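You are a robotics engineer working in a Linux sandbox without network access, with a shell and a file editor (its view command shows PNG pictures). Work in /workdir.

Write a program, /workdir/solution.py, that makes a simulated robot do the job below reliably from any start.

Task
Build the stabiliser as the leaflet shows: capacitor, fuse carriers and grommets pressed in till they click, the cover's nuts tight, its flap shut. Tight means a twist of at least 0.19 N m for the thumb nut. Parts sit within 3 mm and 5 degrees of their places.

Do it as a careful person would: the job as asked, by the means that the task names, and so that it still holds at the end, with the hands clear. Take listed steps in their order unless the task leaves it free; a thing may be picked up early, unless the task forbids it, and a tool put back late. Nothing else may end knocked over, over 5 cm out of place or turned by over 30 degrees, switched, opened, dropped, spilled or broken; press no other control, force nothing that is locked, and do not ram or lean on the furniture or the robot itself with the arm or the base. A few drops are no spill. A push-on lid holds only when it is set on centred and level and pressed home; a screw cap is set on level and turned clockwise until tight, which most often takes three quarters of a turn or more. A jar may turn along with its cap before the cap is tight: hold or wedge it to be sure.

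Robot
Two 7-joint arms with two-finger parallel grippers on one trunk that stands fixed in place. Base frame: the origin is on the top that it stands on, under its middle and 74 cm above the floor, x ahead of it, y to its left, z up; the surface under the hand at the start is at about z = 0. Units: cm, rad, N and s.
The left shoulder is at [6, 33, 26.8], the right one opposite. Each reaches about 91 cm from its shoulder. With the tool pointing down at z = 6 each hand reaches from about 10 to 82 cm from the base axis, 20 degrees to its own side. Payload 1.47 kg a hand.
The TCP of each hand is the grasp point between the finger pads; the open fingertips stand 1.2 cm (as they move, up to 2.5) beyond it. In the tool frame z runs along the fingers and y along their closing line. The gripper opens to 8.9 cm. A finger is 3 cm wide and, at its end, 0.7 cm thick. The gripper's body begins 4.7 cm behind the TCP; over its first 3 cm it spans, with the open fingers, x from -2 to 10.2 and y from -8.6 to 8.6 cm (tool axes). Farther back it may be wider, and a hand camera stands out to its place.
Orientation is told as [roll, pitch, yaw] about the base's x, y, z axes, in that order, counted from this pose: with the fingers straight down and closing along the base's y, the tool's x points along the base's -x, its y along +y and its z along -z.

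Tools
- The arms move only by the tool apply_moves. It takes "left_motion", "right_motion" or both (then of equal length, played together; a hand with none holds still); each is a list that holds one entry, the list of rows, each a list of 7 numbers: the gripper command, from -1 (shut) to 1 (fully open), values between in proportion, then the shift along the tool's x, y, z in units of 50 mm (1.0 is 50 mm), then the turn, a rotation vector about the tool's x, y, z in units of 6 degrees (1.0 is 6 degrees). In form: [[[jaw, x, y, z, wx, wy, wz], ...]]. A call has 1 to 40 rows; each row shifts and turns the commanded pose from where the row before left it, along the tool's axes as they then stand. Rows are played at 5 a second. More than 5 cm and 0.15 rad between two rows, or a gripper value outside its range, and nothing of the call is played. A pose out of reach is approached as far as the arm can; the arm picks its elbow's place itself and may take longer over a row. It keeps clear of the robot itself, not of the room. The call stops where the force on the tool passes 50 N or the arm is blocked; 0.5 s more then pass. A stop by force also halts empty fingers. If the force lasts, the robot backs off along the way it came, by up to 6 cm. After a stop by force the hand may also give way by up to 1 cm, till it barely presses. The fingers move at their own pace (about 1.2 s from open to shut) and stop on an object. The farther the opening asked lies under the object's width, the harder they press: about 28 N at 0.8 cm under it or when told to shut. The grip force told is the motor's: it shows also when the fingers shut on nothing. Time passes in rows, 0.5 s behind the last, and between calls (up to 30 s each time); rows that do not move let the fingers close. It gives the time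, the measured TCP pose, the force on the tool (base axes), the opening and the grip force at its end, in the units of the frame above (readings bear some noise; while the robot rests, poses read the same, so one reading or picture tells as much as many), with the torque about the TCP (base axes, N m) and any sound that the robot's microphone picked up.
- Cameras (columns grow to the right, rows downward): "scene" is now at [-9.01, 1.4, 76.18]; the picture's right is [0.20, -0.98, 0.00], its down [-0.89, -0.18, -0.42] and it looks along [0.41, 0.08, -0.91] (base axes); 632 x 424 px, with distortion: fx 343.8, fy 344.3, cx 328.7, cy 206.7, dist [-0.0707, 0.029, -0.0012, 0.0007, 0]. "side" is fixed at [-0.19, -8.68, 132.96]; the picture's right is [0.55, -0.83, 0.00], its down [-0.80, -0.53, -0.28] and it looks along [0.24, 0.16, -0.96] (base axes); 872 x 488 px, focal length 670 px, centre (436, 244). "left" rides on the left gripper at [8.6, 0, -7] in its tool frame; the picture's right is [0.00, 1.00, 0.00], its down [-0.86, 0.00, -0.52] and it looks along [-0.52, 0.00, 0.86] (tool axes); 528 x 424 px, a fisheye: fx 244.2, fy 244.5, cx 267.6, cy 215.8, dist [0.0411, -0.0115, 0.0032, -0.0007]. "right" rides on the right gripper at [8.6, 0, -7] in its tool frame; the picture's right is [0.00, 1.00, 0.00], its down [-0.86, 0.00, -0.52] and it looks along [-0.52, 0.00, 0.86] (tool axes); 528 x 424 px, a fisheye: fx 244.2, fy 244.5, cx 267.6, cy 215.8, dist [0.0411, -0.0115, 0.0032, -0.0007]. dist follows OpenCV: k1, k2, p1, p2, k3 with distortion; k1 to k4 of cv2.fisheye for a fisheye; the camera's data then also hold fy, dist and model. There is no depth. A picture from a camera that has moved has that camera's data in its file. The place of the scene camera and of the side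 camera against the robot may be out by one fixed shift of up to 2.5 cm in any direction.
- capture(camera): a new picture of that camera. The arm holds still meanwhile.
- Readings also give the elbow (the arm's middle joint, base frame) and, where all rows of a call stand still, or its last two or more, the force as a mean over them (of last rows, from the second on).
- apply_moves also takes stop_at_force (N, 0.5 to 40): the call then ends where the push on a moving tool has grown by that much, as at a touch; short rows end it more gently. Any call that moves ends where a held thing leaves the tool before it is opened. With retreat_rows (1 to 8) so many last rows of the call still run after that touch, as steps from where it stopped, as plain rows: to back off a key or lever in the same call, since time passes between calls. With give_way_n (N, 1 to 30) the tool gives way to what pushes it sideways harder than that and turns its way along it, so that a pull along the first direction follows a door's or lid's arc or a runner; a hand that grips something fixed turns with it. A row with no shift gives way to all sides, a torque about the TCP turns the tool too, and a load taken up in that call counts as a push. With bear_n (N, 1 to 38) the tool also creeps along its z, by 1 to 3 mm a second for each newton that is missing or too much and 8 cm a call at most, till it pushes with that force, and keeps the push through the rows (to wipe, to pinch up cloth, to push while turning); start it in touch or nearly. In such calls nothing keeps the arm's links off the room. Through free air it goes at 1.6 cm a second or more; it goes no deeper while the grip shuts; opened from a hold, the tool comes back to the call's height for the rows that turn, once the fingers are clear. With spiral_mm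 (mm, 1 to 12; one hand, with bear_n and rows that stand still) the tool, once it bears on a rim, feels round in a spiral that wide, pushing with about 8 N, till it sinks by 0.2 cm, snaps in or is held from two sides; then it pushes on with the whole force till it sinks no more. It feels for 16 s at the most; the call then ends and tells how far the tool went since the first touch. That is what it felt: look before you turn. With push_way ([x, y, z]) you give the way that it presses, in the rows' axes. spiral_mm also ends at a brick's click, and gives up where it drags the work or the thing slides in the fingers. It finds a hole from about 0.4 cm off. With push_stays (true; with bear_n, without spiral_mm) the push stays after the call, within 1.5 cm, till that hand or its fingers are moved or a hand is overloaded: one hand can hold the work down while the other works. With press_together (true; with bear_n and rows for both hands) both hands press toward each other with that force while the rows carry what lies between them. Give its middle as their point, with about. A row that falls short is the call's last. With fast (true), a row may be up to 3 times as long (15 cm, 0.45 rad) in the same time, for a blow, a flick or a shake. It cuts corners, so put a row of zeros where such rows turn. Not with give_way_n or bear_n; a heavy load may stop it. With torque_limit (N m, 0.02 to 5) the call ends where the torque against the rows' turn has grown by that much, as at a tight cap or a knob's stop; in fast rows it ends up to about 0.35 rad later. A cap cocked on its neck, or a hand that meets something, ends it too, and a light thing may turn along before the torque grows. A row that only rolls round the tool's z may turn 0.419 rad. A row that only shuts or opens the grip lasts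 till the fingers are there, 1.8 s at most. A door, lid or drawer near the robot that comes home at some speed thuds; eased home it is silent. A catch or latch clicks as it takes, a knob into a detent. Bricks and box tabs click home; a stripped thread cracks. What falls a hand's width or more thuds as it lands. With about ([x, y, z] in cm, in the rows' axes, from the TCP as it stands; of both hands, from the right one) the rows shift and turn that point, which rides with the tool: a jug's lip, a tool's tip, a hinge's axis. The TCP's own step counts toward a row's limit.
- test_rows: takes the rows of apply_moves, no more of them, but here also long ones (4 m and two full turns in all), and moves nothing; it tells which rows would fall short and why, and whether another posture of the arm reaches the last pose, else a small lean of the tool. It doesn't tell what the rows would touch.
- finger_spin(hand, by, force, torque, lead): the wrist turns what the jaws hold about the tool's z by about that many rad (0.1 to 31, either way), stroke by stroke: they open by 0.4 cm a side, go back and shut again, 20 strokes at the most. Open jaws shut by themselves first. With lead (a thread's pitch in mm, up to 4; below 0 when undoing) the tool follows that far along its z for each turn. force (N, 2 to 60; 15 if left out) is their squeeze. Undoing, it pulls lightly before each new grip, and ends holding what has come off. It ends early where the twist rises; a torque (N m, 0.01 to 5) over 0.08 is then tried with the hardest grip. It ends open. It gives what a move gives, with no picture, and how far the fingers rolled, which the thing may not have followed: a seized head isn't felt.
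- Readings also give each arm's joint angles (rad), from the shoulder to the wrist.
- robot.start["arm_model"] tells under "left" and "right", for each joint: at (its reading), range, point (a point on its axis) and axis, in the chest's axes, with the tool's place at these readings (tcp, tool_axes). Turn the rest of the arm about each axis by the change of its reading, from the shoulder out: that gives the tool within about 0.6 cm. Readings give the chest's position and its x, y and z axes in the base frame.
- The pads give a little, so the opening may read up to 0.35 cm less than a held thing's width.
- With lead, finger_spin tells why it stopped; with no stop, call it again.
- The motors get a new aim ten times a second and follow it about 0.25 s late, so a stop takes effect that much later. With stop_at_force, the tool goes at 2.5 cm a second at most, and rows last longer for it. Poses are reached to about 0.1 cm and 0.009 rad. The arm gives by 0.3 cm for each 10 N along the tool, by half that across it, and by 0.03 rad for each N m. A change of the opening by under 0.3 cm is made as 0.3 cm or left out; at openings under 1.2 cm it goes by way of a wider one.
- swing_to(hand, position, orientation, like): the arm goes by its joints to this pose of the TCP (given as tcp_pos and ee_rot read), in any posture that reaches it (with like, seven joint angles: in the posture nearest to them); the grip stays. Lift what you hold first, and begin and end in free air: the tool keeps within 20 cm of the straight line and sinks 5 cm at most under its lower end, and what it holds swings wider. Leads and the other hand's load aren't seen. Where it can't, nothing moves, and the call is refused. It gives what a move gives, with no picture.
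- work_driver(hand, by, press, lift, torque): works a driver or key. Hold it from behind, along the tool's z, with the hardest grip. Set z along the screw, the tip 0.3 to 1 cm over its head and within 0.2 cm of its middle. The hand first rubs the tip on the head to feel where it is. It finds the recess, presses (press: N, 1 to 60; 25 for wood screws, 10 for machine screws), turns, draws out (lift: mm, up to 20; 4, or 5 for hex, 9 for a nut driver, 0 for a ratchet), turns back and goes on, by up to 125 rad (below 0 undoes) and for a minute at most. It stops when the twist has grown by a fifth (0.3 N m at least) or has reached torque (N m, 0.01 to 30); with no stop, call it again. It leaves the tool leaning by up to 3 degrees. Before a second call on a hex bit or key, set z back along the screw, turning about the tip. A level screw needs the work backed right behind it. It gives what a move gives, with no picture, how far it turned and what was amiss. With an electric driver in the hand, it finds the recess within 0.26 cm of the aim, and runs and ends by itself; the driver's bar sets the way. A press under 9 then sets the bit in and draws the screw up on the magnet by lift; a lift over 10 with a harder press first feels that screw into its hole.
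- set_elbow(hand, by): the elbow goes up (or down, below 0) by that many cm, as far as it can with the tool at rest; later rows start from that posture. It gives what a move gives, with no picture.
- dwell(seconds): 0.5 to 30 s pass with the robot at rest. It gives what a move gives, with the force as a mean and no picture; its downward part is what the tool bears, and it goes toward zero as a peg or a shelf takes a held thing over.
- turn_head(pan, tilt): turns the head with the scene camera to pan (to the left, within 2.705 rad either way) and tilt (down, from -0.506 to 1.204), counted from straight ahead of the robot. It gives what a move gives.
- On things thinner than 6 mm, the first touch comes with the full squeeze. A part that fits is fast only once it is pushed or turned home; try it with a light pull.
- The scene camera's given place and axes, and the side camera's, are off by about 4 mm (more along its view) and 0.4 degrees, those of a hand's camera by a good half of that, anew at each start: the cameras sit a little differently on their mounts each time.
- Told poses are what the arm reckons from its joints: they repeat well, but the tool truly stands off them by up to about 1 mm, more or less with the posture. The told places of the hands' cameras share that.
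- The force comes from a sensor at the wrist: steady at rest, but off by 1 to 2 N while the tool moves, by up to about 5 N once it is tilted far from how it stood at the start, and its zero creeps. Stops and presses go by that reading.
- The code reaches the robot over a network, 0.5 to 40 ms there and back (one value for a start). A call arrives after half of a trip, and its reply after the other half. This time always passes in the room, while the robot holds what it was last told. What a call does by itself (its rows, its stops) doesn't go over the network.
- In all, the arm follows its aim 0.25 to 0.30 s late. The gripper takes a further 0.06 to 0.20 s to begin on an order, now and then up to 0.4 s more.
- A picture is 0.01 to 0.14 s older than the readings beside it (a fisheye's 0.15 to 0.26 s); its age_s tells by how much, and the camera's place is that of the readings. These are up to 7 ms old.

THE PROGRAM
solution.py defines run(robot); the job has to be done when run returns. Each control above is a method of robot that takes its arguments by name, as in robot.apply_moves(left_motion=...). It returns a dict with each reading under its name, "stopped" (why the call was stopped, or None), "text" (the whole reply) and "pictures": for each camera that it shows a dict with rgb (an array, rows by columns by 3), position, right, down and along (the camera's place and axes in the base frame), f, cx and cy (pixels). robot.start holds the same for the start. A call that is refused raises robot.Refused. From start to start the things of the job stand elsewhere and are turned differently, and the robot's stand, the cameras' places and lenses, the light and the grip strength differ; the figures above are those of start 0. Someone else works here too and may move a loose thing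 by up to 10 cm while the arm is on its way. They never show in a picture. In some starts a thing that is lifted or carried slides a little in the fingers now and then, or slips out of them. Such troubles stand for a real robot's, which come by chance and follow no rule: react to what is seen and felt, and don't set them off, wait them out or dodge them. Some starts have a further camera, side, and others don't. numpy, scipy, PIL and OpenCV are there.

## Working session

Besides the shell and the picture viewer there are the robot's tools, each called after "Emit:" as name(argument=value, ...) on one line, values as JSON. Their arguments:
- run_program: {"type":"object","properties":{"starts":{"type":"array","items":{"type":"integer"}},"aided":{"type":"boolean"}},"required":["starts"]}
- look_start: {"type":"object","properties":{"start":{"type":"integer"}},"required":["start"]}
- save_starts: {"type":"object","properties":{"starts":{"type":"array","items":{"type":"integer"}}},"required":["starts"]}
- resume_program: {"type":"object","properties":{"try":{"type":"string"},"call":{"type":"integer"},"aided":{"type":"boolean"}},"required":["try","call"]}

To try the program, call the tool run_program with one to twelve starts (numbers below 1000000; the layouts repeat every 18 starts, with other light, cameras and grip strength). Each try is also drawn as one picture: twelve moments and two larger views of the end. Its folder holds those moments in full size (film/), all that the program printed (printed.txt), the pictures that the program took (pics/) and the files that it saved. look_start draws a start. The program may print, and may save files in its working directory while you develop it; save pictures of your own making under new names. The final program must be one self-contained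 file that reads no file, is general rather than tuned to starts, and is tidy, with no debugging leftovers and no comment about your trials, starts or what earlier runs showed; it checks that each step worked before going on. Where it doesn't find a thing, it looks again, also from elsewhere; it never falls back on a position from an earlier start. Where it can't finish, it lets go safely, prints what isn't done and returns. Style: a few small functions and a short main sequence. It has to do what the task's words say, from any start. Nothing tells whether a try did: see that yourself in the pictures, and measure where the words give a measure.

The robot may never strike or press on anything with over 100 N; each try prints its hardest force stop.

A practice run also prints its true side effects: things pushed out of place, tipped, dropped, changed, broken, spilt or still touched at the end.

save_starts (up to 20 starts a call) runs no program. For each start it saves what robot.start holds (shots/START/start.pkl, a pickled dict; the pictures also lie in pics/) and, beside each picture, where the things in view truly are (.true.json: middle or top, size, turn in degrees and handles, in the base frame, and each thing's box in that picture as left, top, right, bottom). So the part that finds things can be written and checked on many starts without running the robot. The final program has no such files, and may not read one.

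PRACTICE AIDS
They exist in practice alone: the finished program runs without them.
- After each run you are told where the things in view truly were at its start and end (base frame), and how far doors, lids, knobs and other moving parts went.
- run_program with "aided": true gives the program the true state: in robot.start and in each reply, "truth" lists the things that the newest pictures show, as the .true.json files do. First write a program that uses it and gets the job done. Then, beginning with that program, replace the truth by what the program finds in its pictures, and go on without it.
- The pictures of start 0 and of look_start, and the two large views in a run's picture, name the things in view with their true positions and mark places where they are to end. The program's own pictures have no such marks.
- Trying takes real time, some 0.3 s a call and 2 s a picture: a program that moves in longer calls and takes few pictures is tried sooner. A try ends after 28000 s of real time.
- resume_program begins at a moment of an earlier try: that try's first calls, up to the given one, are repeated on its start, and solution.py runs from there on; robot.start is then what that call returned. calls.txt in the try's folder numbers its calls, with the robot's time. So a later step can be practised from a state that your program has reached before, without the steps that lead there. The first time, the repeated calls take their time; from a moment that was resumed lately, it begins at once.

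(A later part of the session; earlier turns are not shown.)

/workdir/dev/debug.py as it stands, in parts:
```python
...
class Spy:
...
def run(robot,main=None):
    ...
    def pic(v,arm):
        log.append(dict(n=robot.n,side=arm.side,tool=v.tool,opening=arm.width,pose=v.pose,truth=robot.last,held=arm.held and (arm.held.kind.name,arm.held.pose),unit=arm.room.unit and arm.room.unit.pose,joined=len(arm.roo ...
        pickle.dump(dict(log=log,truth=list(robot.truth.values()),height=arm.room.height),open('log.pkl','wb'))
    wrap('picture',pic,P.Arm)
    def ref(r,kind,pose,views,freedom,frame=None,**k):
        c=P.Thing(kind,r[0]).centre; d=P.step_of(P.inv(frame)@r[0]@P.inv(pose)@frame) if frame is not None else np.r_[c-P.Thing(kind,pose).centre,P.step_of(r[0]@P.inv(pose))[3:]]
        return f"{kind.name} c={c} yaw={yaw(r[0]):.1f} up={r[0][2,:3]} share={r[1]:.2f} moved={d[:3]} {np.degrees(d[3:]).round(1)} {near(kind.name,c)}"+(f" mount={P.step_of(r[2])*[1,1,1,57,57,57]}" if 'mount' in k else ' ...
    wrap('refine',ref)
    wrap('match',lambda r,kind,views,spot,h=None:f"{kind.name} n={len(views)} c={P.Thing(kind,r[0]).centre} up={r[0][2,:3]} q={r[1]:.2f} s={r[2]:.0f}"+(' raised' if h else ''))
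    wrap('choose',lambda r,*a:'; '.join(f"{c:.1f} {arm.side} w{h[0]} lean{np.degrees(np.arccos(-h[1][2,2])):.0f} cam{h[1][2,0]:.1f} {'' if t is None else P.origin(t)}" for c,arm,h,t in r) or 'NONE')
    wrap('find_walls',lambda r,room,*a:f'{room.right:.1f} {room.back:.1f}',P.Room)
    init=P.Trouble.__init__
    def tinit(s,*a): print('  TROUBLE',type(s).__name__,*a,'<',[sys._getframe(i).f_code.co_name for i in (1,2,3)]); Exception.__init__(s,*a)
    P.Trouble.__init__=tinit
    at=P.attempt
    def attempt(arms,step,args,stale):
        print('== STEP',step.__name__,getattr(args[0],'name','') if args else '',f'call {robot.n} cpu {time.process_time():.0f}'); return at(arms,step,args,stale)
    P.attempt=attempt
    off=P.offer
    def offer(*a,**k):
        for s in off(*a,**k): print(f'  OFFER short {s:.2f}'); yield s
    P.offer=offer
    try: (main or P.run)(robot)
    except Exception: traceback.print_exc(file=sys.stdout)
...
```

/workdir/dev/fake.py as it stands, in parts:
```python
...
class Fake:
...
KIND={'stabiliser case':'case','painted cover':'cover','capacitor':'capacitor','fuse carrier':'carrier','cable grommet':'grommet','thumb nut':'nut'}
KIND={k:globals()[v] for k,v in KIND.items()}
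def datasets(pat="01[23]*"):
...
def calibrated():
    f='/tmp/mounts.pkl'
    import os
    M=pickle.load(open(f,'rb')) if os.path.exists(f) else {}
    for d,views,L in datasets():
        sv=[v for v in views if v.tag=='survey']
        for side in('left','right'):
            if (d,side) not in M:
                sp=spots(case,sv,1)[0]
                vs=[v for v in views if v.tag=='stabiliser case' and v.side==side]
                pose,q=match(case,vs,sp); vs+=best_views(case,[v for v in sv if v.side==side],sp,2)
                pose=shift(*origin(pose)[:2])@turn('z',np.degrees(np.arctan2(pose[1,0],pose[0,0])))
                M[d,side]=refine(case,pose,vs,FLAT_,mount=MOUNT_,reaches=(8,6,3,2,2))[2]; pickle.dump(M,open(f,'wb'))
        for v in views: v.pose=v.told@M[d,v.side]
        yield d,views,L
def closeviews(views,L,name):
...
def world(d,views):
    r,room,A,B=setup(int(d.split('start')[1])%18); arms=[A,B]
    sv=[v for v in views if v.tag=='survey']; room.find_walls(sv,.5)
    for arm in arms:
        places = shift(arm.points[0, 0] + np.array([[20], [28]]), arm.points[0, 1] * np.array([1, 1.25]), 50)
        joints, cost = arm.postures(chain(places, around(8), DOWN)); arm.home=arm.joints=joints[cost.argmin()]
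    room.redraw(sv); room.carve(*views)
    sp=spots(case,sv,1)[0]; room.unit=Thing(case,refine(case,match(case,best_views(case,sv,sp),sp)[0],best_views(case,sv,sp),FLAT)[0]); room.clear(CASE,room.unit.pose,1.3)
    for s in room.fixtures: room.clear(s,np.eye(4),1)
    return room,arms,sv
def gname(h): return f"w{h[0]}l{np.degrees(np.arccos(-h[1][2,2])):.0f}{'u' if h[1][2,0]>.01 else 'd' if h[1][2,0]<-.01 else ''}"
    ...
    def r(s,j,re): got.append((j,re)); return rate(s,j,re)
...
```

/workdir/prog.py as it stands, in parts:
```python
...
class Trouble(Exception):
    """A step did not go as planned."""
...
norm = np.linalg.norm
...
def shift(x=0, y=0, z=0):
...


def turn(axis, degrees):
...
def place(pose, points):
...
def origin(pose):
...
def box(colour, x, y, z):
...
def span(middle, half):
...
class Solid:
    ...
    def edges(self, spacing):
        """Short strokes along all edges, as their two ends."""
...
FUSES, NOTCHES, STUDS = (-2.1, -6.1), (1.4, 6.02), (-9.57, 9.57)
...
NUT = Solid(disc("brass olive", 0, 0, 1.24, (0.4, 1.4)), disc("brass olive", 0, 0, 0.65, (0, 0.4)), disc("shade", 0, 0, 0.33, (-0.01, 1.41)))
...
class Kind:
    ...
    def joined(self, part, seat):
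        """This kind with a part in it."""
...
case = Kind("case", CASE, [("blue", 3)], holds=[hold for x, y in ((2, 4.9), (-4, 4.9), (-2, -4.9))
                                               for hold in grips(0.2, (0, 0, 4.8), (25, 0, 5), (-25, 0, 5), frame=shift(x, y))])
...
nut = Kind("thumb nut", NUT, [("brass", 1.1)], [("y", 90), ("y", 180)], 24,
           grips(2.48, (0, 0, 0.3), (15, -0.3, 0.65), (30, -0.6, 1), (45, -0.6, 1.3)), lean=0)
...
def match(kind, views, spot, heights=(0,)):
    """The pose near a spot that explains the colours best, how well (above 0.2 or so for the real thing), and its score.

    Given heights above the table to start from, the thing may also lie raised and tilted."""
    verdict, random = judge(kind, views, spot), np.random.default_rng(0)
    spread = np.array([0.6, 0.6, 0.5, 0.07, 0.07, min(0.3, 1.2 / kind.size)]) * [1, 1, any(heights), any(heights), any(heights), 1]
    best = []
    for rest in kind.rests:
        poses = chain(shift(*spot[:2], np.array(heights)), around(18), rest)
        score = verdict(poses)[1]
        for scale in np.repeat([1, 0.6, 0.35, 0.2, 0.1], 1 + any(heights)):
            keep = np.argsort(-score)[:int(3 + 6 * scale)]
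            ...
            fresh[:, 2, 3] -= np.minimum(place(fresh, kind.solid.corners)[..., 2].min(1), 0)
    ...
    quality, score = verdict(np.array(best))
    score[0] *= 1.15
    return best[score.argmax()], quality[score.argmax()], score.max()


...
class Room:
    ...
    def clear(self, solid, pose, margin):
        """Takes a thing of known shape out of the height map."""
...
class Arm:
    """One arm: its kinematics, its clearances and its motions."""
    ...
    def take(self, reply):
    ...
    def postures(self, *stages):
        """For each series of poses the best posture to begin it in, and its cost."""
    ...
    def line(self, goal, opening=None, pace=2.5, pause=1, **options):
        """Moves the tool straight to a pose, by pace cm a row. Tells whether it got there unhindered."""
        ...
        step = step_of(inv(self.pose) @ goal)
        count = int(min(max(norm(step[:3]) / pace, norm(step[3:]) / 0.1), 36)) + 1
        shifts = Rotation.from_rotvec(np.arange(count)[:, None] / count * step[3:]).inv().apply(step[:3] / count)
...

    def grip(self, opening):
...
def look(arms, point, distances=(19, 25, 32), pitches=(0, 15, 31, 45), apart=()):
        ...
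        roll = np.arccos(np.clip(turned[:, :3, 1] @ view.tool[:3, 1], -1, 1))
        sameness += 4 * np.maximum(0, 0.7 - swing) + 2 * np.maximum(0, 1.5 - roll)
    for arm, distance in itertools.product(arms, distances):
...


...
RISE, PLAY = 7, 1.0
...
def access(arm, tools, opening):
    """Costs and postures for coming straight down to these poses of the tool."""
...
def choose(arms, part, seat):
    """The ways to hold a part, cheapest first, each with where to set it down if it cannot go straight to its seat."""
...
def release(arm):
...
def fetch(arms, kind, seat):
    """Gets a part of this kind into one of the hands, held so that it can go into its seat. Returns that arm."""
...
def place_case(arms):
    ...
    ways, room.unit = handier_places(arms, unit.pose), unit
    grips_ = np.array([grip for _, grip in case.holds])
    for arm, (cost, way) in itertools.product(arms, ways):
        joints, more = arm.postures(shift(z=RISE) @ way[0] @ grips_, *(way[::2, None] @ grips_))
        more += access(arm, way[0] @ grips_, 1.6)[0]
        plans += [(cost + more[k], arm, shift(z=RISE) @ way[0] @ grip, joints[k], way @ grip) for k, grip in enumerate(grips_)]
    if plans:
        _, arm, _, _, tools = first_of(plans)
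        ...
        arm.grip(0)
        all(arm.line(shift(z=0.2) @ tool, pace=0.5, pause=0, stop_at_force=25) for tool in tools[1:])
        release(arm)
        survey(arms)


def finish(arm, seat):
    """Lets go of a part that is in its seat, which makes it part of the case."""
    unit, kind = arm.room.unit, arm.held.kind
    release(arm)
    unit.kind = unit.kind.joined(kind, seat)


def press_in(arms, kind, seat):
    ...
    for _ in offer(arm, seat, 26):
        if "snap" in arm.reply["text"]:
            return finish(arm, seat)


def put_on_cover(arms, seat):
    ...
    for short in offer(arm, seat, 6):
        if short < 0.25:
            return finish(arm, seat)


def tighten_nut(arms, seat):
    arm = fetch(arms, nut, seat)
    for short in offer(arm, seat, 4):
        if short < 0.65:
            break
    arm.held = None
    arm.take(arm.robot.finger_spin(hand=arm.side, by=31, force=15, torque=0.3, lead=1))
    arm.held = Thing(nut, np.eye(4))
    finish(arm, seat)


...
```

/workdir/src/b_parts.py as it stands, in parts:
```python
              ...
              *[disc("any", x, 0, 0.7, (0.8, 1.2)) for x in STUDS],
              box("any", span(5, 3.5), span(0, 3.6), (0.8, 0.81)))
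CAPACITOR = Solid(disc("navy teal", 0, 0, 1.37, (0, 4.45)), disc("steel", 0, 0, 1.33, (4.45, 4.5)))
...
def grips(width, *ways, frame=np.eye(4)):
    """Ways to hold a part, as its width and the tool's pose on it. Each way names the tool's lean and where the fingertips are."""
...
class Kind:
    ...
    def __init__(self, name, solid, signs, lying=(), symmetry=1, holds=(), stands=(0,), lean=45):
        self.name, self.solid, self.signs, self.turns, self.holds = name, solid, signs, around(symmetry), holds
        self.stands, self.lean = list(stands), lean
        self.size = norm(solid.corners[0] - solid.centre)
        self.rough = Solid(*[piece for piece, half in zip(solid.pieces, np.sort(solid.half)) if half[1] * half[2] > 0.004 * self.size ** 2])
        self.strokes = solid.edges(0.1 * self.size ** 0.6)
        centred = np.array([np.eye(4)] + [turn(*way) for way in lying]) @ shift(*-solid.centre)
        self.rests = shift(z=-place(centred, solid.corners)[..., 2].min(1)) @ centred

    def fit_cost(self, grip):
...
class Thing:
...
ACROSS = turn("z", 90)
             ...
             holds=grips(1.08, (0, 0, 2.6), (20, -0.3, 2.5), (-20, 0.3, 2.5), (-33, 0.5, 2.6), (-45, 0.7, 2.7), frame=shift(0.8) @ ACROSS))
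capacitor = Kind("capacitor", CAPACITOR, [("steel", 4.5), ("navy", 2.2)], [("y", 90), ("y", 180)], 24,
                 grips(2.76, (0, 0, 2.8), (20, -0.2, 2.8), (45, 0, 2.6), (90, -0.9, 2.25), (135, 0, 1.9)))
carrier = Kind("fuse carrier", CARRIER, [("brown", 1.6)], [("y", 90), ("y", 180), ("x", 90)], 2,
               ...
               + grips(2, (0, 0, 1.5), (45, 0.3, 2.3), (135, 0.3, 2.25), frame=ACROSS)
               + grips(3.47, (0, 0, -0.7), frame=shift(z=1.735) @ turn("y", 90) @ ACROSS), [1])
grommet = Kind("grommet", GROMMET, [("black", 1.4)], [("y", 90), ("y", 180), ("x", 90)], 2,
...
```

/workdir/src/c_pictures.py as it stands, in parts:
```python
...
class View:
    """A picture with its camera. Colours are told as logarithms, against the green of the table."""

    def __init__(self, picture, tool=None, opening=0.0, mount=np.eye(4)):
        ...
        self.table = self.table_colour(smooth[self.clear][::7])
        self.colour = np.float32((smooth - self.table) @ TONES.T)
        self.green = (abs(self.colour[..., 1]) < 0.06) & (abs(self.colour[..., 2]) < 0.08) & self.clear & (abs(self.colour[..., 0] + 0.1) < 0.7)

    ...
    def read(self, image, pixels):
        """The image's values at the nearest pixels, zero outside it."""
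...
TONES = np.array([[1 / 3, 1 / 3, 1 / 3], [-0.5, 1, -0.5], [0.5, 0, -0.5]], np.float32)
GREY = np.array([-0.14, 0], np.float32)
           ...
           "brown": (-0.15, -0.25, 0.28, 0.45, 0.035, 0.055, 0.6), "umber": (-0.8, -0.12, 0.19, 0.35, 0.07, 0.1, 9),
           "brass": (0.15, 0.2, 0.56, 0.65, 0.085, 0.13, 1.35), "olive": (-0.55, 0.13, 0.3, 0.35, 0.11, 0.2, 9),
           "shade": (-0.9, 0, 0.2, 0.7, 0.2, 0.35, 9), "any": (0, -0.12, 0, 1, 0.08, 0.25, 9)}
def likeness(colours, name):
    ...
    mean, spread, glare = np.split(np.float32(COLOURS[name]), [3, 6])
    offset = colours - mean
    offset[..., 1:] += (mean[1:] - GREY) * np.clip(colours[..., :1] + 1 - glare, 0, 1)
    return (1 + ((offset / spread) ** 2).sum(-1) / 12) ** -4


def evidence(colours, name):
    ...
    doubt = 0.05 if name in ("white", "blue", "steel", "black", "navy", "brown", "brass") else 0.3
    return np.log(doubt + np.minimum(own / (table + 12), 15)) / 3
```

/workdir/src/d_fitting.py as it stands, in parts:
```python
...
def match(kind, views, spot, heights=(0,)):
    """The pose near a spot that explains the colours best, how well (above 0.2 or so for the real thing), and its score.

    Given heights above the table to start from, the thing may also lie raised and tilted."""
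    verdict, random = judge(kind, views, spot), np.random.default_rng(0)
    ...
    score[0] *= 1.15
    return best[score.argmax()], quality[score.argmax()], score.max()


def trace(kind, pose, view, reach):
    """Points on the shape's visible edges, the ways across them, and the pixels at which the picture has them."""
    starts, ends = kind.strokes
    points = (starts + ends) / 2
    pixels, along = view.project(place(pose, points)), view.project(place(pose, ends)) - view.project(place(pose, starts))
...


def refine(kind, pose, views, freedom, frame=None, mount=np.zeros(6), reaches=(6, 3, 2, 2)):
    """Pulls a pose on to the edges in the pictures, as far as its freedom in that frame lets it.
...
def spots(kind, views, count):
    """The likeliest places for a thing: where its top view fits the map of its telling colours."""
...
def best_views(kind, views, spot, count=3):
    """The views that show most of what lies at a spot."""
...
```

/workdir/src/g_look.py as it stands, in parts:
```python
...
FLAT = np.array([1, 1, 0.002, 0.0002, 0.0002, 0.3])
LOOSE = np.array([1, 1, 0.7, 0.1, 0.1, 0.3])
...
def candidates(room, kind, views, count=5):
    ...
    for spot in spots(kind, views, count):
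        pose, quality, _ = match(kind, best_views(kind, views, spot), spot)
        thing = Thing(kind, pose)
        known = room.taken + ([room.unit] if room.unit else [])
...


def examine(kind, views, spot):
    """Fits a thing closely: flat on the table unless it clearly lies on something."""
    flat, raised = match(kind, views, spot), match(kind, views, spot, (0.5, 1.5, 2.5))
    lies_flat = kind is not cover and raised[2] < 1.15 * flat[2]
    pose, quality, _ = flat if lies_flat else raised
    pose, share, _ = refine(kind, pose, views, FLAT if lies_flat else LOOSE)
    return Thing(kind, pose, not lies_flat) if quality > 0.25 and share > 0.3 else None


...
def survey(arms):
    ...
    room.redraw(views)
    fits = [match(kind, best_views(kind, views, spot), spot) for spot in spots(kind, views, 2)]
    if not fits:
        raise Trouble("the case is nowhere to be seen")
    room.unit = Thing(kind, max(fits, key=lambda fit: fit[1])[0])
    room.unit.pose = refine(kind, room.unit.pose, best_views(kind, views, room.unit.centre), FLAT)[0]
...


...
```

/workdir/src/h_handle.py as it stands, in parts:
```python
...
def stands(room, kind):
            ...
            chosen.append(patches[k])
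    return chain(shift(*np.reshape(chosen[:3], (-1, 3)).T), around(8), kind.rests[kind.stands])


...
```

```bash
cd /workdir; python - <<'E'
import re
def sub(f,a,b):
    s=open(f).read(); assert s.count(a)==1,(f,a,s.count(a)); open(f,'w').write(s.replace(a,b))
f='src/c_pictures.py'
sub(f,'''    """A picture with its camera. Colours are told as logarithms, against the green of the table."""''',
'''    """A picture with its camera. Colours are told as logarithms, against the green of the table, and with how burnt out they are."""''')
sub(f,'''        self.colour = np.float32((smooth - self.table) @ TONES.T)
''','''        self.colour = np.float32(np.dstack([(smooth - self.table) @ TONES.T, np.clip(2 * smooth.mean(2) - 10.1, 0, 1)]))
''')
sub(f,'"brass": (0.15, 0.2, 0.56, 0.65, 0.085, 0.13, 1.35)','"brass": (0.15, 0.245, 0.6, 0.65, 0.065, 0.1, 9)')
sub(f,'''    offset = colours - mean
    offset[..., 1:] += (mean[1:] - GREY) * np.clip(colours[..., :1] + 1 - glare, 0, 1)
''','''    offset = colours[..., :3] - mean
    offset[..., 1:] += (mean[1:] - GREY) * np.clip(colours[..., :1] + 1 - glare, colours[..., 3:] * (name != "table"), 1)
''')
sub(f,'np.minimum(own / (table + 12), 15)','np.minimum(own / (table * (1 - colours[..., 3]) + 12), 15)')
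f='src/d_fitting.py'
sub(f,'''    """The pose near a spot that explains the colours best, how well (above 0.2 or so for the real thing), and its score.

    Given heights above the table to start from, the thing may also lie raised and tilted."""''',
'''    """For each way that a thing may lie near a spot, the best first: its score, how well it explains the colours, and its pose.

    Given heights above the table to start from, the thing may also lie raised and tilted."""''')
sub(f,'''    return best[score.argmax()], quality[score.argmax()], score.max()
''','''    return [(score[k], quality[k], best[k]) for k in np.argsort(-score)]
''')
sub(f,'''    starts, ends = kind.strokes
''','''    starts, ends = kind.strokes[reach > 2]
''')
f='src/b_parts.py'
sub(f,'''              box("any", span(5, 3.5), span(0, 3.6), (0.8, 0.81)))''','''              *[box("shade", span(5 + 2.39 * column, 1), span(0.757 * row, 0.13), (0.8, 0.81))
                for column in (-1, 0, 1) for row in np.arange(-4.5, 5)])''')
sub(f,'''        self.strokes = solid.edges(0.1 * self.size ** 0.6)
        centred = np.array([np.eye(4)] + [turn(*way) for way in lying]) @ shift(*-solid.centre)
        self.rests = shift(z=-place(centred, solid.corners)[..., 2].min(1)) @ centred
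''','''        self.strokes = [shape.edges(0.1 * self.size ** 0.6) for shape in (solid, self.rough)]
        self.rests, self.stands = self.on_table([("y", 0), *lying]), self.on_table([("y", angle) for angle in stands])

    def on_table(self, ways):
        centred = np.array([turn(*way) for way in ways]) @ shift(*-self.solid.centre)
        return shift(z=-place(centred, self.solid.corners)[..., 2].min(1)) @ centred
''')
sub(f,'''        self.stands, self.lean = list(stands), lean
        self.size = norm(solid.corners[0] - solid.centre)
''','''        self.lean, self.size = lean, norm(solid.corners[0] - solid.centre)
''')
sub(f,'@ ACROSS), [1])','@ ACROSS), [90])')
sub(f,'''[("y", 90), ("y", 180)], 24,
           grips(2.48, (0, 0, 0.3), (15, -0.3, 0.65), (30, -0.6, 1), (45, -0.6, 1.3)), lean=0)''','''[("y", 90), ("y", 180)], 12,
           grips(2.48, (0, 0, 0.3), (15, -0.3, 0.65), (30, -0.6, 1), (45, -0.6, 1.3), (85, -0.6, 1.7), (120, -0.8, -0.05)),
           [0, 25, 100], lean=0)''')
sub('src/h_handle.py','kind.rests[kind.stands]','kind.stands')
f='src/g_look.py'
sub(f,'''        pose, quality, _ = match(kind, best_views(kind, views, spot), spot)
''','''        _, quality, pose = match(kind, best_views(kind, views, spot), spot)[0]
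''')
sub(f,'''    lies_flat = kind is not cover and raised[2] < 1.15 * flat[2]
    pose, quality, _ = flat if lies_flat else raised
    pose, share, _ = refine(kind, pose, views, FLAT if lies_flat else LOOSE)
    return Thing(kind, pose, not lies_flat) if quality > 0.25 and share > 0.3 else None
''','''    lies_flat = kind is not cover and raised[0][0] < 1.15 * flat[0][0]
    fits = [(score, quality, *refine(kind, pose, views, FLAT if lies_flat else LOOSE)[:2])
            for score, quality, pose in (flat if lies_flat else raised)]
    _, quality, pose, share = max(fits, key=lambda fit: fit[0] * fit[3])
    return Thing(kind, pose, not lies_flat) if quality > 0.25 and share > 0.3 else None
''')
sub(f,'''    fits = [match(kind, best_views(kind, views, spot), spot) for spot in spots(kind, views, 2)]''','''    fits = [match(kind, best_views(kind, views, spot), spot)[0] for spot in spots(kind, views, 2)]''')
sub(f,'max(fits, key=lambda fit: fit[1])[0])','max(fits, key=lambda fit: fit[1])[2])')
sub('dev/debug.py','''f"{kind.name} n={len(views)} c={P.Thing(kind,r[0]).centre} up={r[0][2,:3]} q={r[1]:.2f} s={r[2]:.0f}"''','''f"{kind.name} n={len(views)} c={P.Thing(kind,r[0][2]).centre} up={r[0][2][2,:3]} q={r[0][1]:.2f} s={[round(x[0]) for x in r]}"''')
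sub('dev/fake.py','match(case,best_views(case,sv,sp),sp)[0],','match(case,best_views(case,sv,sp),sp)[0][2],')
sub('dev/fake.py','pose,q=match(case,vs,sp);','pose=match(case,vs,sp)[0][2];')
E
git log 2>/dev/null | head -1; grep -n "vent" -r runs/014_start4/prog_used.py | head; grep -n "0.757" runs/014_start4/prog_used.py
cat > /tmp/t.py <<'E'
from fake import *
for d,views,L in calibrated():
    for name in ('thumb nut','cable grommet','fuse carrier','capacitor','painted cover'):
        kind=KIND[name]
        for t,vs in closeviews(views,L,name):
            vs=vs[:2]; c=np.array(t['centre'])
            if kind is cover:
                th=examine(kind,vs,c); 
                print(d[-2:],name,c,t.get('yaw'),t.get('tilt'),th and (origin(th.pose),round(np.degrees(np.arctan2(th.pose[1,0],th.pose[0,0]))),round(np.degrees(np.arccos(th.pose[2,2]))),refine(kind,th.pose,vs,LOOSE)[1].round(2))); continue
            out=[]
            for s,q,p in match(kind,vs,c):
                sh=refine(kind,p,vs,FLAT)[1]; r=np.argmax(kind.rests[:,2,:3]@p[2,:3]); out.append((s*sh,f'r{r} q{q:.2f} s{s:.0f} sh{sh:.2f} ={s*sh:.0f}'))
            print(d[-2:],name[-7:],t.get('tilt'),' | '.join(o[1] for o in sorted(out,reverse=True)[:3]))
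E
tools/py /tmp/t.py | sort -k2,2 -s
```

```text
198:              *[box("shade", span(5 + 2.39 * i, 1), span(0.757 * (k - 4.5), 0.13), (0.8, 0.81)) for i in (-1, 0, 1) for k in range(10)])
21 carrier 90 r1 q0.74 s220 sh0.72 =158 | r0 q0.66 s200 sh0.51 =102 | r2 q0.67 s156 sh0.38 =59
21 carrier 90 r1 q0.73 s215 sh0.55 =117 | r0 q0.52 s160 sh0.40 =63 | r2 q0.67 s161 sh0.31 =51
23 carrier 90 r0 q0.63 s182 sh0.46 =84 | r1 q0.68 s195 sh0.33 =65 | r2 q0.69 s157 sh0.26 =40
23 carrier 90 r1 q0.74 s213 sh0.65 =139 | r2 q0.61 s150 sh0.27 =41 | r0 q0.52 s159 sh0.24 =39
18 carrier 90 r1 q0.70 s196 sh0.54 =106 | r0 q0.60 s160 sh0.48 =77 | r2 q0.67 s143 sh0.29 =41
18 carrier 90 r1 q0.73 s214 sh0.78 =167 | r2 q0.68 s156 sh0.37 =58 | r0 q0.57 s165 sh0.32 =54
20 carrier 5 r0 q0.56 s207 sh0.46 =95 | r3 q0.39 s125 sh0.17 =22 | r2 q0.39 s127 sh0.15 =19
20 carrier 90 r1 q0.75 s214 sh0.61 =131 | r0 q0.59 s166 sh0.32 =53 | r2 q0.67 s151 sh0.26 =39
24 carrier 90 r1 q0.59 s177 sh0.37 =65 | r2 q0.52 s125 sh0.29 =36 | r0 q0.35 s102 sh0.16 =16
24 carrier 90 r1 q0.73 s221 sh0.60 =133 | r2 q0.57 s149 sh0.30 =45 | r0 q0.33 s110 sh0.39 =43
26 carrier 90 r1 q0.72 s216 sh0.54 =117 | r2 q0.55 s145 sh0.29 =42 | r0 q0.32 s106 sh0.28 =29
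26 carrier 90 r1 q0.75 s228 sh0.48 =110 | r2 q0.66 s167 sh0.32 =53 | r0 q0.54 s168 sh0.23 =39
27 carrier 180 r2 q0.47 s113 sh0.57 =64 | r0 q0.28 s86 sh0.31 =27 | r1 q0.22 s63 sh0.34 =21
27 carrier 90 r1 q0.68 s206 sh0.59 =122 | r2 q0.65 s160 sh0.28 =44 | r0 q0.49 s147 sh0.20 =29
28 carrier 90 r1 q0.72 s215 sh0.65 =139 | r0 q0.49 s150 sh0.31 =46 | r2 q0.62 s158 sh0.25 =39
28 carrier 90 r1 q0.72 s212 sh0.65 =139 | r0 q0.54 s156 sh0.30 =46 | r2 q0.64 s153 sh0.29 =44
30 carrier 90 r1 q0.72 s217 sh0.60 =131 | r0 q0.41 s137 sh0.40 =55 | r2 q0.57 s149 sh0.31 =46
30 carrier 90 r1 q0.77 s213 sh0.68 =145 | r2 q0.70 s151 sh0.38 =58 | r0 q0.64 s178 sh0.31 =55
31 carrier 90 r1 q0.71 s212 sh0.63 =133 | r0 q0.42 s129 sh0.41 =53 | r2 q0.61 s151 sh0.31 =47
31 carrier 90 r1 q0.72 s212 sh0.55 =116 | r2 q0.65 s152 sh0.30 =45 | r0 q0.49 s143 sh0.28 =40
32 carrier 90 r1 q0.72 s216 sh0.57 =123 | r2 q0.60 s158 sh0.28 =44 | r0 q0.42 s132 sh0.28 =38
32 carrier 90 r1 q0.71 s201 sh0.61 =122 | r0 q0.67 s180 sh0.57 =102 | r2 q0.68 s145 sh0.40 =58
33 carrier 90 r1 q0.74 s223 sh0.61 =136 | r2 q0.61 s161 sh0.34 =55 | r0 q0.36 s122 sh0.28 =35
33 carrier 90 r1 q0.69 s209 sh0.60 =125 | r2 q0.61 s161 sh0.38 =62 | r0 q0.41 s136 sh0.21 =28
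35 carrier 90 r1 q0.75 s219 sh0.64 =139 | r2 q0.67 s158 sh0.31 =49 | r0 q0.53 s157 sh0.20 =31
21 grommet 0 r0 q0.65 s180 sh0.81 =145 | r1 q0.65 s155 sh0.72 =111 | r2 q0.66 s155 sh0.71 =110
21 grommet 0 r0 q0.72 s164 sh0.76 =126 | r1 q0.73 s143 sh0.67 =96 | r2 q0.73 s143 sh0.65 =93
23 grommet 0 r0 q0.61 s131 sh0.40 =52 | r2 q0.61 s110 sh0.36 =39 | r1 q0.59 s112 sh0.33 =37
23 grommet 0 r0 q0.70 s160 sh0.76 =121 | r2 q0.69 s138 sh0.67 =92 | r1 q0.70 s138 sh0.64 =88
18 grommet 0 r0 q0.68 s155 sh0.80 =124 | r2 q0.65 s134 sh0.64 =86 | r1 q0.66 s134 sh0.64 =85
18 grommet 0 r0 q0.63 s144 sh0.54 =78 | r2 q0.64 s126 sh0.45 =57 | r1 q0.63 s124 sh0.44 =55
20 grommet 0 r0 q0.67 s164 sh0.92 =150 | r1 q0.65 s140 sh0.80 =113 | r2 q0.66 s138 sh0.80 =110
20 grommet 0 r0 q0.67 s181 sh0.82 =148 | r1 q0.65 s156 sh0.73 =113 | r2 q0.66 s156 sh0.72 =112
24 grommet 0 r0 q0.68 s148 sh0.73 =109 | r1 q0.67 s128 sh0.56 =72 | r2 q0.67 s127 sh0.56 =71
24 grommet 0 r0 q0.69 s131 sh0.64 =83 | r2 q0.70 s114 sh0.59 =67 | r1 q0.68 s114 sh0.58 =66
26 grommet 0 r0 q0.70 s164 sh0.91 =149 | r1 q0.70 s145 sh0.77 =112 | r2 q0.68 s142 sh0.78 =112
26 grommet 0 r0 q0.66 s152 sh0.79 =120 | r2 q0.65 s131 sh0.69 =90 | r1 q0.65 s131 sh0.69 =90
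27 grommet 0 r0 q0.67 s144 sh0.78 =113 | r1 q0.65 s123 sh0.62 =76 | r2 q0.66 s122 sh0.60 =74
27 grommet 0 r0 q0.68 s180 sh0.89 =160 | r2 q0.66 s155 sh0.80 =124 | r1 q0.67 s155 sh0.79 =124
28 grommet 0 r0 q0.63 s174 sh0.61 =106 | r2 q0.63 s151 sh0.48 =73 | r1 q0.62 s151 sh0.48 =73
28 grommet 0 r0 q0.62 s148 sh0.52 =77 | r1 q0.63 s130 sh0.49 =64 | r2 q0.65 s130 sh0.49 =63
30 grommet 0 r0 q0.71 s162 sh0.69 =111 | r1 q0.70 s141 sh0.63 =89 | r2 q0.70 s138 sh0.61 =84
30 grommet 0 r0 q0.60 s145 sh0.63 =91 | r1 q0.61 s126 sh0.55 =69 | r2 q0.62 s126 sh0.54 =68
31 grommet 0 r0 q0.73 s146 sh0.81 =118 | r2 q0.70 s125 sh0.63 =79 | r1 q0.68 s125 sh0.61 =76
31 grommet 0 r0 q0.68 s147 sh0.87 =127 | r2 q0.68 s127 sh0.68 =86 | r1 q0.68 s126 sh0.68 =86
32 grommet 0 r0 q0.62 s144 sh0.60 =86 | r1 q0.63 s126 sh0.57 =71 | r2 q0.61 s125 sh0.56 =70
32 grommet 0 r0 q0.63 s169 sh0.52 =88 | r1 q0.62 s145 sh0.47 =68 | r2 q0.66 s147 sh0.44 =65
33 grommet 0 r0 q0.70 s161 sh0.83 =133 | r1 q0.69 s139 sh0.70 =97 | r2 q0.69 s139 sh0.70 =97
33 grommet 0 r0 q0.67 s156 sh0.83 =129 | r2 q0.66 s134 sh0.66 =88 | r1 q0.65 s134 sh0.65 =86
21 pacitor 0 r0 q0.79 s198 sh0.58 =115 | r2 q0.37 s82 sh0.50 =41 | r1 q0.18 s45 sh0.19 =9
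23 pacitor 0 r0 q0.69 s173 sh0.60 =103 | r2 q0.34 s75 sh0.57 =43 | r1 q0.10 s24 sh0.21 =5
18 pacitor 0 r0 q0.69 s150 sh0.83 =124 | r2 q0.28 s53 sh0.72 =38 | r1 q-0.03 s-7 sh0.10 =-1
20 pacitor 0 r0 q0.76 s186 sh0.80 =149 | r2 q0.45 s95 sh0.66 =62 | r1 q0.20 s51 sh0.25 =13
24 pacitor 0 r0 q0.69 s173 sh0.29 =50 | r2 q0.34 s74 sh0.44 =33 | r1 q0.18 s45 sh0.16 =7
26 pacitor 0 r0 q0.79 s172 sh0.73 =125 | r2 q0.42 s80 sh0.65 =52 | r1 q0.15 s36 sh0.16 =6
27 pacitor 0 r0 q0.72 s159 sh0.70 =112 | r2 q0.29 s55 sh0.47 =26 | r1 q0.01 s2 sh0.17 =0
28 pacitor 0 r0 q0.74 s165 sh0.74 =123 | r2 q0.39 s76 sh0.68 =52 | r1 q0.13 s32 sh0.19 =6
30 pacitor 0 r0 q0.72 s180 sh0.49 =89 | r2 q0.32 s70 sh0.45 =31 | r1 q0.08 s21 sh0.19 =4
31 pacitor 0 r0 q0.75 s165 sh0.77 =128 | r2 q0.36 s70 sh0.71 =50 | r1 q0.09 s22 sh0.20 =4
32 pacitor 0 r0 q0.74 s181 sh0.76 =138 | r2 q0.36 s77 sh0.61 =47 | r1 q0.10 s25 sh0.25 =6
33 pacitor 0 r0 q0.74 s188 sh0.79 =149 | r2 q0.41 s88 sh0.65 =57 | r1 q0.15 s41 sh0.22 =9
35 pacitor 0 r0 q0.73 s183 sh0.58 =107 | r2 q0.36 s78 sh0.56 =44 | r1 q0.12 s33 sh0.24 =8
21 painted cover [ 27.8 -34.6   2.1] 144.0 0 (array([ 27.94, -34.44,   0.13]), -126, 2, np.float64(0.81))
23 painted cover [ 38.4 -33.3   2.8] -171.0 8 (array([ 38.88, -33.28,   0.84]), -81, 7, np.float64(0.62))
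18 painted cover [ 26.4 -23.3   3.3] -98.0 9 (array([ 26.45, -23.56,   1.11]), -7, 8, np.float64(0.91))
20 painted cover [ 45.6 -45.4   2.1] -158.0 0 (array([ 45.53, -45.43,  -0.03]), -68, 0, np.float64(0.88))
24 painted cover [ 18.  -49.    2.4] -114.0 1 (array([ 17.95, -49.15,  -0.02]), -24, 1, np.float64(0.87))
26 painted cover [ 54.9 -40.2   2.1] 47.0 0 (array([ 55.09, -40.14,  -0.19]), 138, 2, np.float64(0.64))
27 painted cover [ 46.9 -41.6   2.1] -85.0 0 (array([ 46.92, -41.48,  -0.13]), 6, 1, np.float64(0.91))
28 painted cover [ 25.6 -40.5   3.1] -123.0 6 (array([ 25.58, -40.75,   0.87]), -33, 5, np.float64(0.87))
30 painted cover [ 31.1 -32.6   3.3] 102.0 6 (array([ 31.06, -32.92,   1.13]), -168, 7, np.float64(0.92))
31 painted cover [ 26.4 -24.    3.2] 1.0 3 (array([ 26.47, -24.27,   1.31]), 90, 3, np.float64(0.8))
32 painted cover [ 33.1 -38.1   2.9] 92.0 9 (array([ 33.14, -37.85,   1.09]), -177, 9, np.float64(0.82))
33 painted cover [ 37.3 -28.5   2.5] -108.0 2 (array([ 37.18, -28.51,   0.34]), -18, 2, np.float64(0.86))
35 painted cover [ 31.2 -44.5   2.8] 108.0 8 (array([ 31.18, -44.34,   0.93]), -162, 12, np.float64(0.53))
21 umb nut 0 r0 q0.55 s151 sh0.56 =84 | r2 q0.44 s98 sh0.38 =38 | r1 q0.54 s109 sh0.28 =31
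21 umb nut 0 r0 q0.56 s148 sh0.52 =77 | r2 q0.50 s110 sh0.41 =45 | r1 q0.57 s107 sh0.20 =22
23 umb nut 0 r0 q0.69 s179 sh0.87 =157 | r2 q0.71 s155 sh0.82 =127 | r1 q0.61 s104 sh0.27 =28
23 umb nut 0 r1 q-0.32 s-49 sh0.16 =-8 | r2 q-0.51 s-115 sh0.11 =-13 | r0 q-0.52 s-138 sh0.16 =-22
18 umb nut 0 r0 q0.59 s159 sh0.78 =124 | r2 q0.57 s128 sh0.50 =64 | r1 q0.49 s98 sh0.25 =24
18 umb nut 0 r0 q0.57 s149 sh0.65 =96 | r2 q0.56 s121 sh0.47 =58 | r1 q0.62 s93 sh0.44 =41
20 umb nut 0 r0 q0.59 s161 sh0.83 =133 | r2 q0.54 s125 sh0.49 =61 | r1 q0.54 s92 sh0.28 =26
20 umb nut 0 r0 q0.58 s154 sh0.84 =130 | r2 q0.53 s120 sh0.46 =55 | r1 q0.50 s84 sh0.17 =14
24 umb nut 0 r0 q0.48 s131 sh0.49 =64 | r2 q0.56 s128 sh0.41 =53 | r1 q0.44 s84 sh0.19 =16
24 umb nut 0 r0 q0.46 s124 sh0.51 =63 | r2 q0.54 s123 sh0.39 =48 | r1 q0.45 s75 sh0.23 =17
26 umb nut 0 r0 q0.62 s167 sh0.68 =114 | r2 q0.57 s130 sh0.43 =56 | r1 q0.54 s105 sh0.34 =36
26 umb nut 0 r0 q0.62 s169 sh0.52 =88 | r2 q0.55 s123 sh0.40 =49 | r1 q0.58 s103 sh0.24 =25
27 umb nut 0 r0 q0.65 s177 sh0.49 =86 | r2 q0.64 s145 sh0.46 =67 | r1 q0.57 s103 sh0.28 =29
27 umb nut 0 r0 q0.63 s170 sh0.91 =154 | r2 q0.65 s146 sh0.56 =81 | r1 q0.55 s105 sh0.34 =35
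28 umb nut 0 r0 q0.60 s162 sh0.76 =123 | r2 q0.61 s138 sh0.48 =66 | r1 q0.51 s93 sh0.26 =24
28 umb nut 0 r0 q0.64 s172 sh0.68 =117 | r2 q0.58 s132 sh0.46 =60 | r1 q0.58 s109 sh0.29 =31
30 umb nut 0 r0 q0.35 s94 sh0.57 =53 | r2 q0.29 s68 sh0.43 =29 | r1 q0.27 s53 sh0.23 =12
30 umb nut 0 r0 q0.61 s166 sh0.84 =140 | r2 q0.62 s143 sh0.53 =76 | r1 q0.48 s97 sh0.27 =27
31 umb nut 0 r0 q0.63 s172 sh0.64 =110 | r2 q0.55 s126 sh0.45 =57 | r1 q0.54 s105 sh0.30 =31
31 umb nut 0 r0 q0.64 s167 sh0.79 =132 | r2 q0.67 s150 sh0.70 =105 | r1 q0.61 s110 sh0.32 =35
32 umb nut 0 r0 q0.61 s164 sh0.58 =96 | r2 q0.62 s142 sh0.55 =78 | r1 q0.53 s88 sh0.30 =27
32 umb nut 0 r0 q0.63 s165 sh0.64 =107 | r2 q0.58 s128 sh0.52 =67 | r1 q0.59 s104 sh0.28 =29
33 umb nut 0 r0 q0.56 s152 sh0.62 =95 | r2 q0.62 s140 sh0.56 =78 | r1 q0.46 s86 sh0.31 =27
33 umb nut 0 r0 q0.64 s168 sh0.62 =104 | r2 q0.62 s138 sh0.51 =70 | r1 q0.64 s114 sh0.32 =36
35 umb nut 0 r0 q0.65 s91 sh0.88 =80 | r2 q0.67 s79 sh0.64 =50 | r1 q0.55 s56 sh0.35 =19
35 umb nut 0 r1 q0.48 s81 sh0.41 =33 | r0 q0.12 s32 sh0.44 =14 | r2 q0.13 s29 sh0.32 =9
```

```bash
cd /workdir; cat > tools/sub.py <<'E'
def sub(f,a,b):
    f=f if '/' in f else __import__('glob').glob(f'/workdir/src/{f}_*.py')[0]
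    s=open(f).read(); assert s.count(a)==1,(f,a,s.count(a)); open(f,'w').write(s.replace(a,b))
E
PYTHONPATH=tools python - <<'E'
from sub import sub
sub('d','''    score[0] *= 1.15
''','')
sub('g','''    fits = [(score, quality, *refine(kind, pose, views, FLAT if lies_flat else LOOSE)[:2])
            for score, quality, pose in (flat if lies_flat else raised)]
    _, quality, pose, share = max(fits, key=lambda fit: fit[0] * fit[3])
    return Thing(kind, pose, not lies_flat) if quality > 0.25 and share > 0.3 else None
''','''    matches = flat if lies_flat else raised
    fits = [refine(kind, pose, views, FLAT if lies_flat else LOOSE)
            for score, quality, pose in matches if score > 0.85 * matches[0][0] and quality > 0.25]
    pose, share, _ = max(fits, key=lambda fit: fit[1], default=(None, 0, None))
    return Thing(kind, pose, not lies_flat) if share > 0.25 else None
''')
sub('g','''sameness += 4 * np.maximum(0, 0.7 - swing) + 2 * np.maximum(0, 1.5 - roll)''','''sameness += 4 * np.maximum(0, 0.7 - swing) + 2 * np.maximum(0, 1.5 - roll) - 6 * sight[:, 2] / len(apart)''')
sub('f','norm(step[3:]) / 0.1), 36)','25 * norm(step[3:]) / pace), 36)')
sub('i','''def finish(arm, seat):
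    """Lets go of a part that is in its seat, which makes it part of the case."""
    unit, kind = arm.room.unit, arm.held.kind
    release(arm)
    unit.kind = unit.kind.joined(kind, seat)
''','''def finish(arm, kind, seat):
    """Lets go of a part that is in its seat, which makes it part of the case."""
    release(arm)
    arm.room.unit.kind = arm.room.unit.kind.joined(kind, seat)
''')
sub('i','''        if "snap" in arm.reply["text"]:
            return finish(arm, seat)''','''        if "snap" in arm.reply["text"]:
            return finish(arm, kind, seat)''')
sub('i','''        if short < 0.25:
            return finish(arm, seat)''','''        if short < 0.25:
            return finish(arm, cover, seat)''')
sub('i','''    arm = fetch(arms, nut, seat)
    for short in offer(arm, seat, 4):
        if short < 0.65:
            break
    arm.held = None
    arm.take(arm.robot.finger_spin(hand=arm.side, by=31, force=15, torque=0.3, lead=1))
    arm.held = Thing(nut, np.eye(4))
    finish(arm, seat)
''','''    """Sets a nut on its stud and spins it down, then measures the twist that it takes."""
    arm = fetch(arms, nut, seat)
    if next(short for short in offer(arm, seat, 4) if short < 0.65) < -0.1:
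        raise Trouble("the nut does not meet the thread")
    arm.held = None
    for _ in range(3):
        arm.take(arm.robot.finger_spin(hand=arm.side, by=31, force=15, torque=0.3, lead=1))
        arm.grip(0)
        arm.line(arm.pose @ turn("z", 15), pace=0.4, torque_limit=0.22)
        if arm.reply["stopped"]:
            return finish(arm, nut, seat)
    release(arm)
    raise Trouble("the nut does not come tight")
''')
sub('i','''    grips_ = np.array([grip for _, grip in case.holds])
    for arm, (cost, way) in itertools.product(arms, ways):
        joints, more = arm.postures(shift(z=RISE) @ way[0] @ grips_, *(way[::2, None] @ grips_))
        more += access(arm, way[0] @ grips_, 1.6)[0]
        plans += [(cost + more[k], arm, shift(z=RISE) @ way[0] @ grip, joints[k], way @ grip) for k, grip in enumerate(grips_)]
''','''    holds = np.array([grip for _, grip in case.holds])
    for arm, (cost, way) in itertools.product(arms, ways):
        joints, more = arm.postures(shift(z=RISE) @ way[0] @ holds, *(way[::2, None] @ holds))
        more += access(arm, way[0] @ holds, 1.6)[0]
        plans += [(cost + more[k], arm, shift(z=RISE) @ way[0] @ grip, joints[k], way @ grip) for k, grip in enumerate(holds)]
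''')
sub('i','''        all(arm.line(shift(z=0.2) @ tool, pace=0.5, pause=0, stop_at_force=25) for tool in tools[1:])
''','''        for tool in tools[1:]:
            if not arm.line(shift(z=0.2) @ tool, pace=0.5, pause=0, stop_at_force=25):
                break
''')
sub('dev/debug.py','''            dq=f"dq''','''            if name=='finger_spin' or 'torque_limit' in k: extra=[r[h+'_wrist_torque'],r[h+'_gripper_force'],[l for l in r['text'].split('\\n') if not l.startswith(('left_','right_','chest','head ','time_s','truth'))]]
            if 'stop_at_force' in k: extra+=[l for l in r['text'].split('\\n') if l.startswith('hardest')]
            dq=f"dq''')
sub('dev/debug.py','''    at=P.attempt
''','''    tr=P.Arm.travel; dumps=[]
    def travel(arm,goal,joints):
        try: return tr(arm,goal,joints)
        except P.NoWay:
            if len(dumps)<12:
                import copy
                a,b,room=copy.copy(arm),copy.copy(arm.other),copy.copy(arm.room); room.views=[]; room.tree=None
                for x,y in((a,b),(b,a)): x.robot=x.reply=None; x.room=room; x.other=y
                dumps.append(robot.n); pickle.dump((a,goal,joints),open(f'noway{len(dumps)}_{robot.n}.pkl','wb'))
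            raise
    P.Arm.travel=travel
    at=P.attempt
''')
E
cat > solution.py <<'E'
import sys; sys.path[:0]=['/workdir','/workdir/dev']
import debug
def run(robot): debug.run(robot)
E
cp solution.py tools/dev_solution.py
cat > /tmp/t.py <<'E'
from fake import *
import time
d,views,L=next(datasets('013_start18'))
room,arms,sv=world(d,views)
room.unit.kind=case.joined(cover,shift(z=5.95))
seat=room.unit.pose@shift(STUDS[0],0,7.2)
for k in range(3):
    t=time.time(); th=Thing(nut,shift(35.4,-2.3)@nut.rests[k]); room.clear(NUT,th.pose,.9)
    print(k,[(round(c,1),a.side,gname(h),None if t is None else (origin(t),t[2,2].round(2))) for c,a,h,t in choose(arms,th,seat)],time.time()-t)
E
tools/py /tmp/t.py
```

```text
0 [(np.float64(1.2), 'right', 'w2.48l0', None), (np.float64(1.2), 'right', 'w2.48l0', None), (np.float64(1.9), 'left', 'w2.48l0', None), (np.float64(1.9), 'left', 'w2.48l0', None)] 1.3304526805877686
1 [(np.float64(6.0), 'right', 'w2.48l85u', (array([ 41.21, -12.21,   0.53]), np.float64(0.91))), (np.float64(6.7), 'left', 'w2.48l85u', (array([ 41.  , -11.7 ,   0.53]), np.float64(0.91))), (np.float64(10.3), 'right', 'w2.48l85d', (array([ 40.51, -11.51,   1.47]), np.float64(-0.17))), (np.float64(10.7), 'left', 'w2.48l85d', (array([ 40.51, -12.49,   1.47]), np.float64(-0.17)))] 11.72102427482605
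2 [(np.float64(12.5), 'right', 'w2.48l120d', (array([ 41.49, -12.49,   1.47]), np.float64(-0.17)))] 12.39211654663086
```

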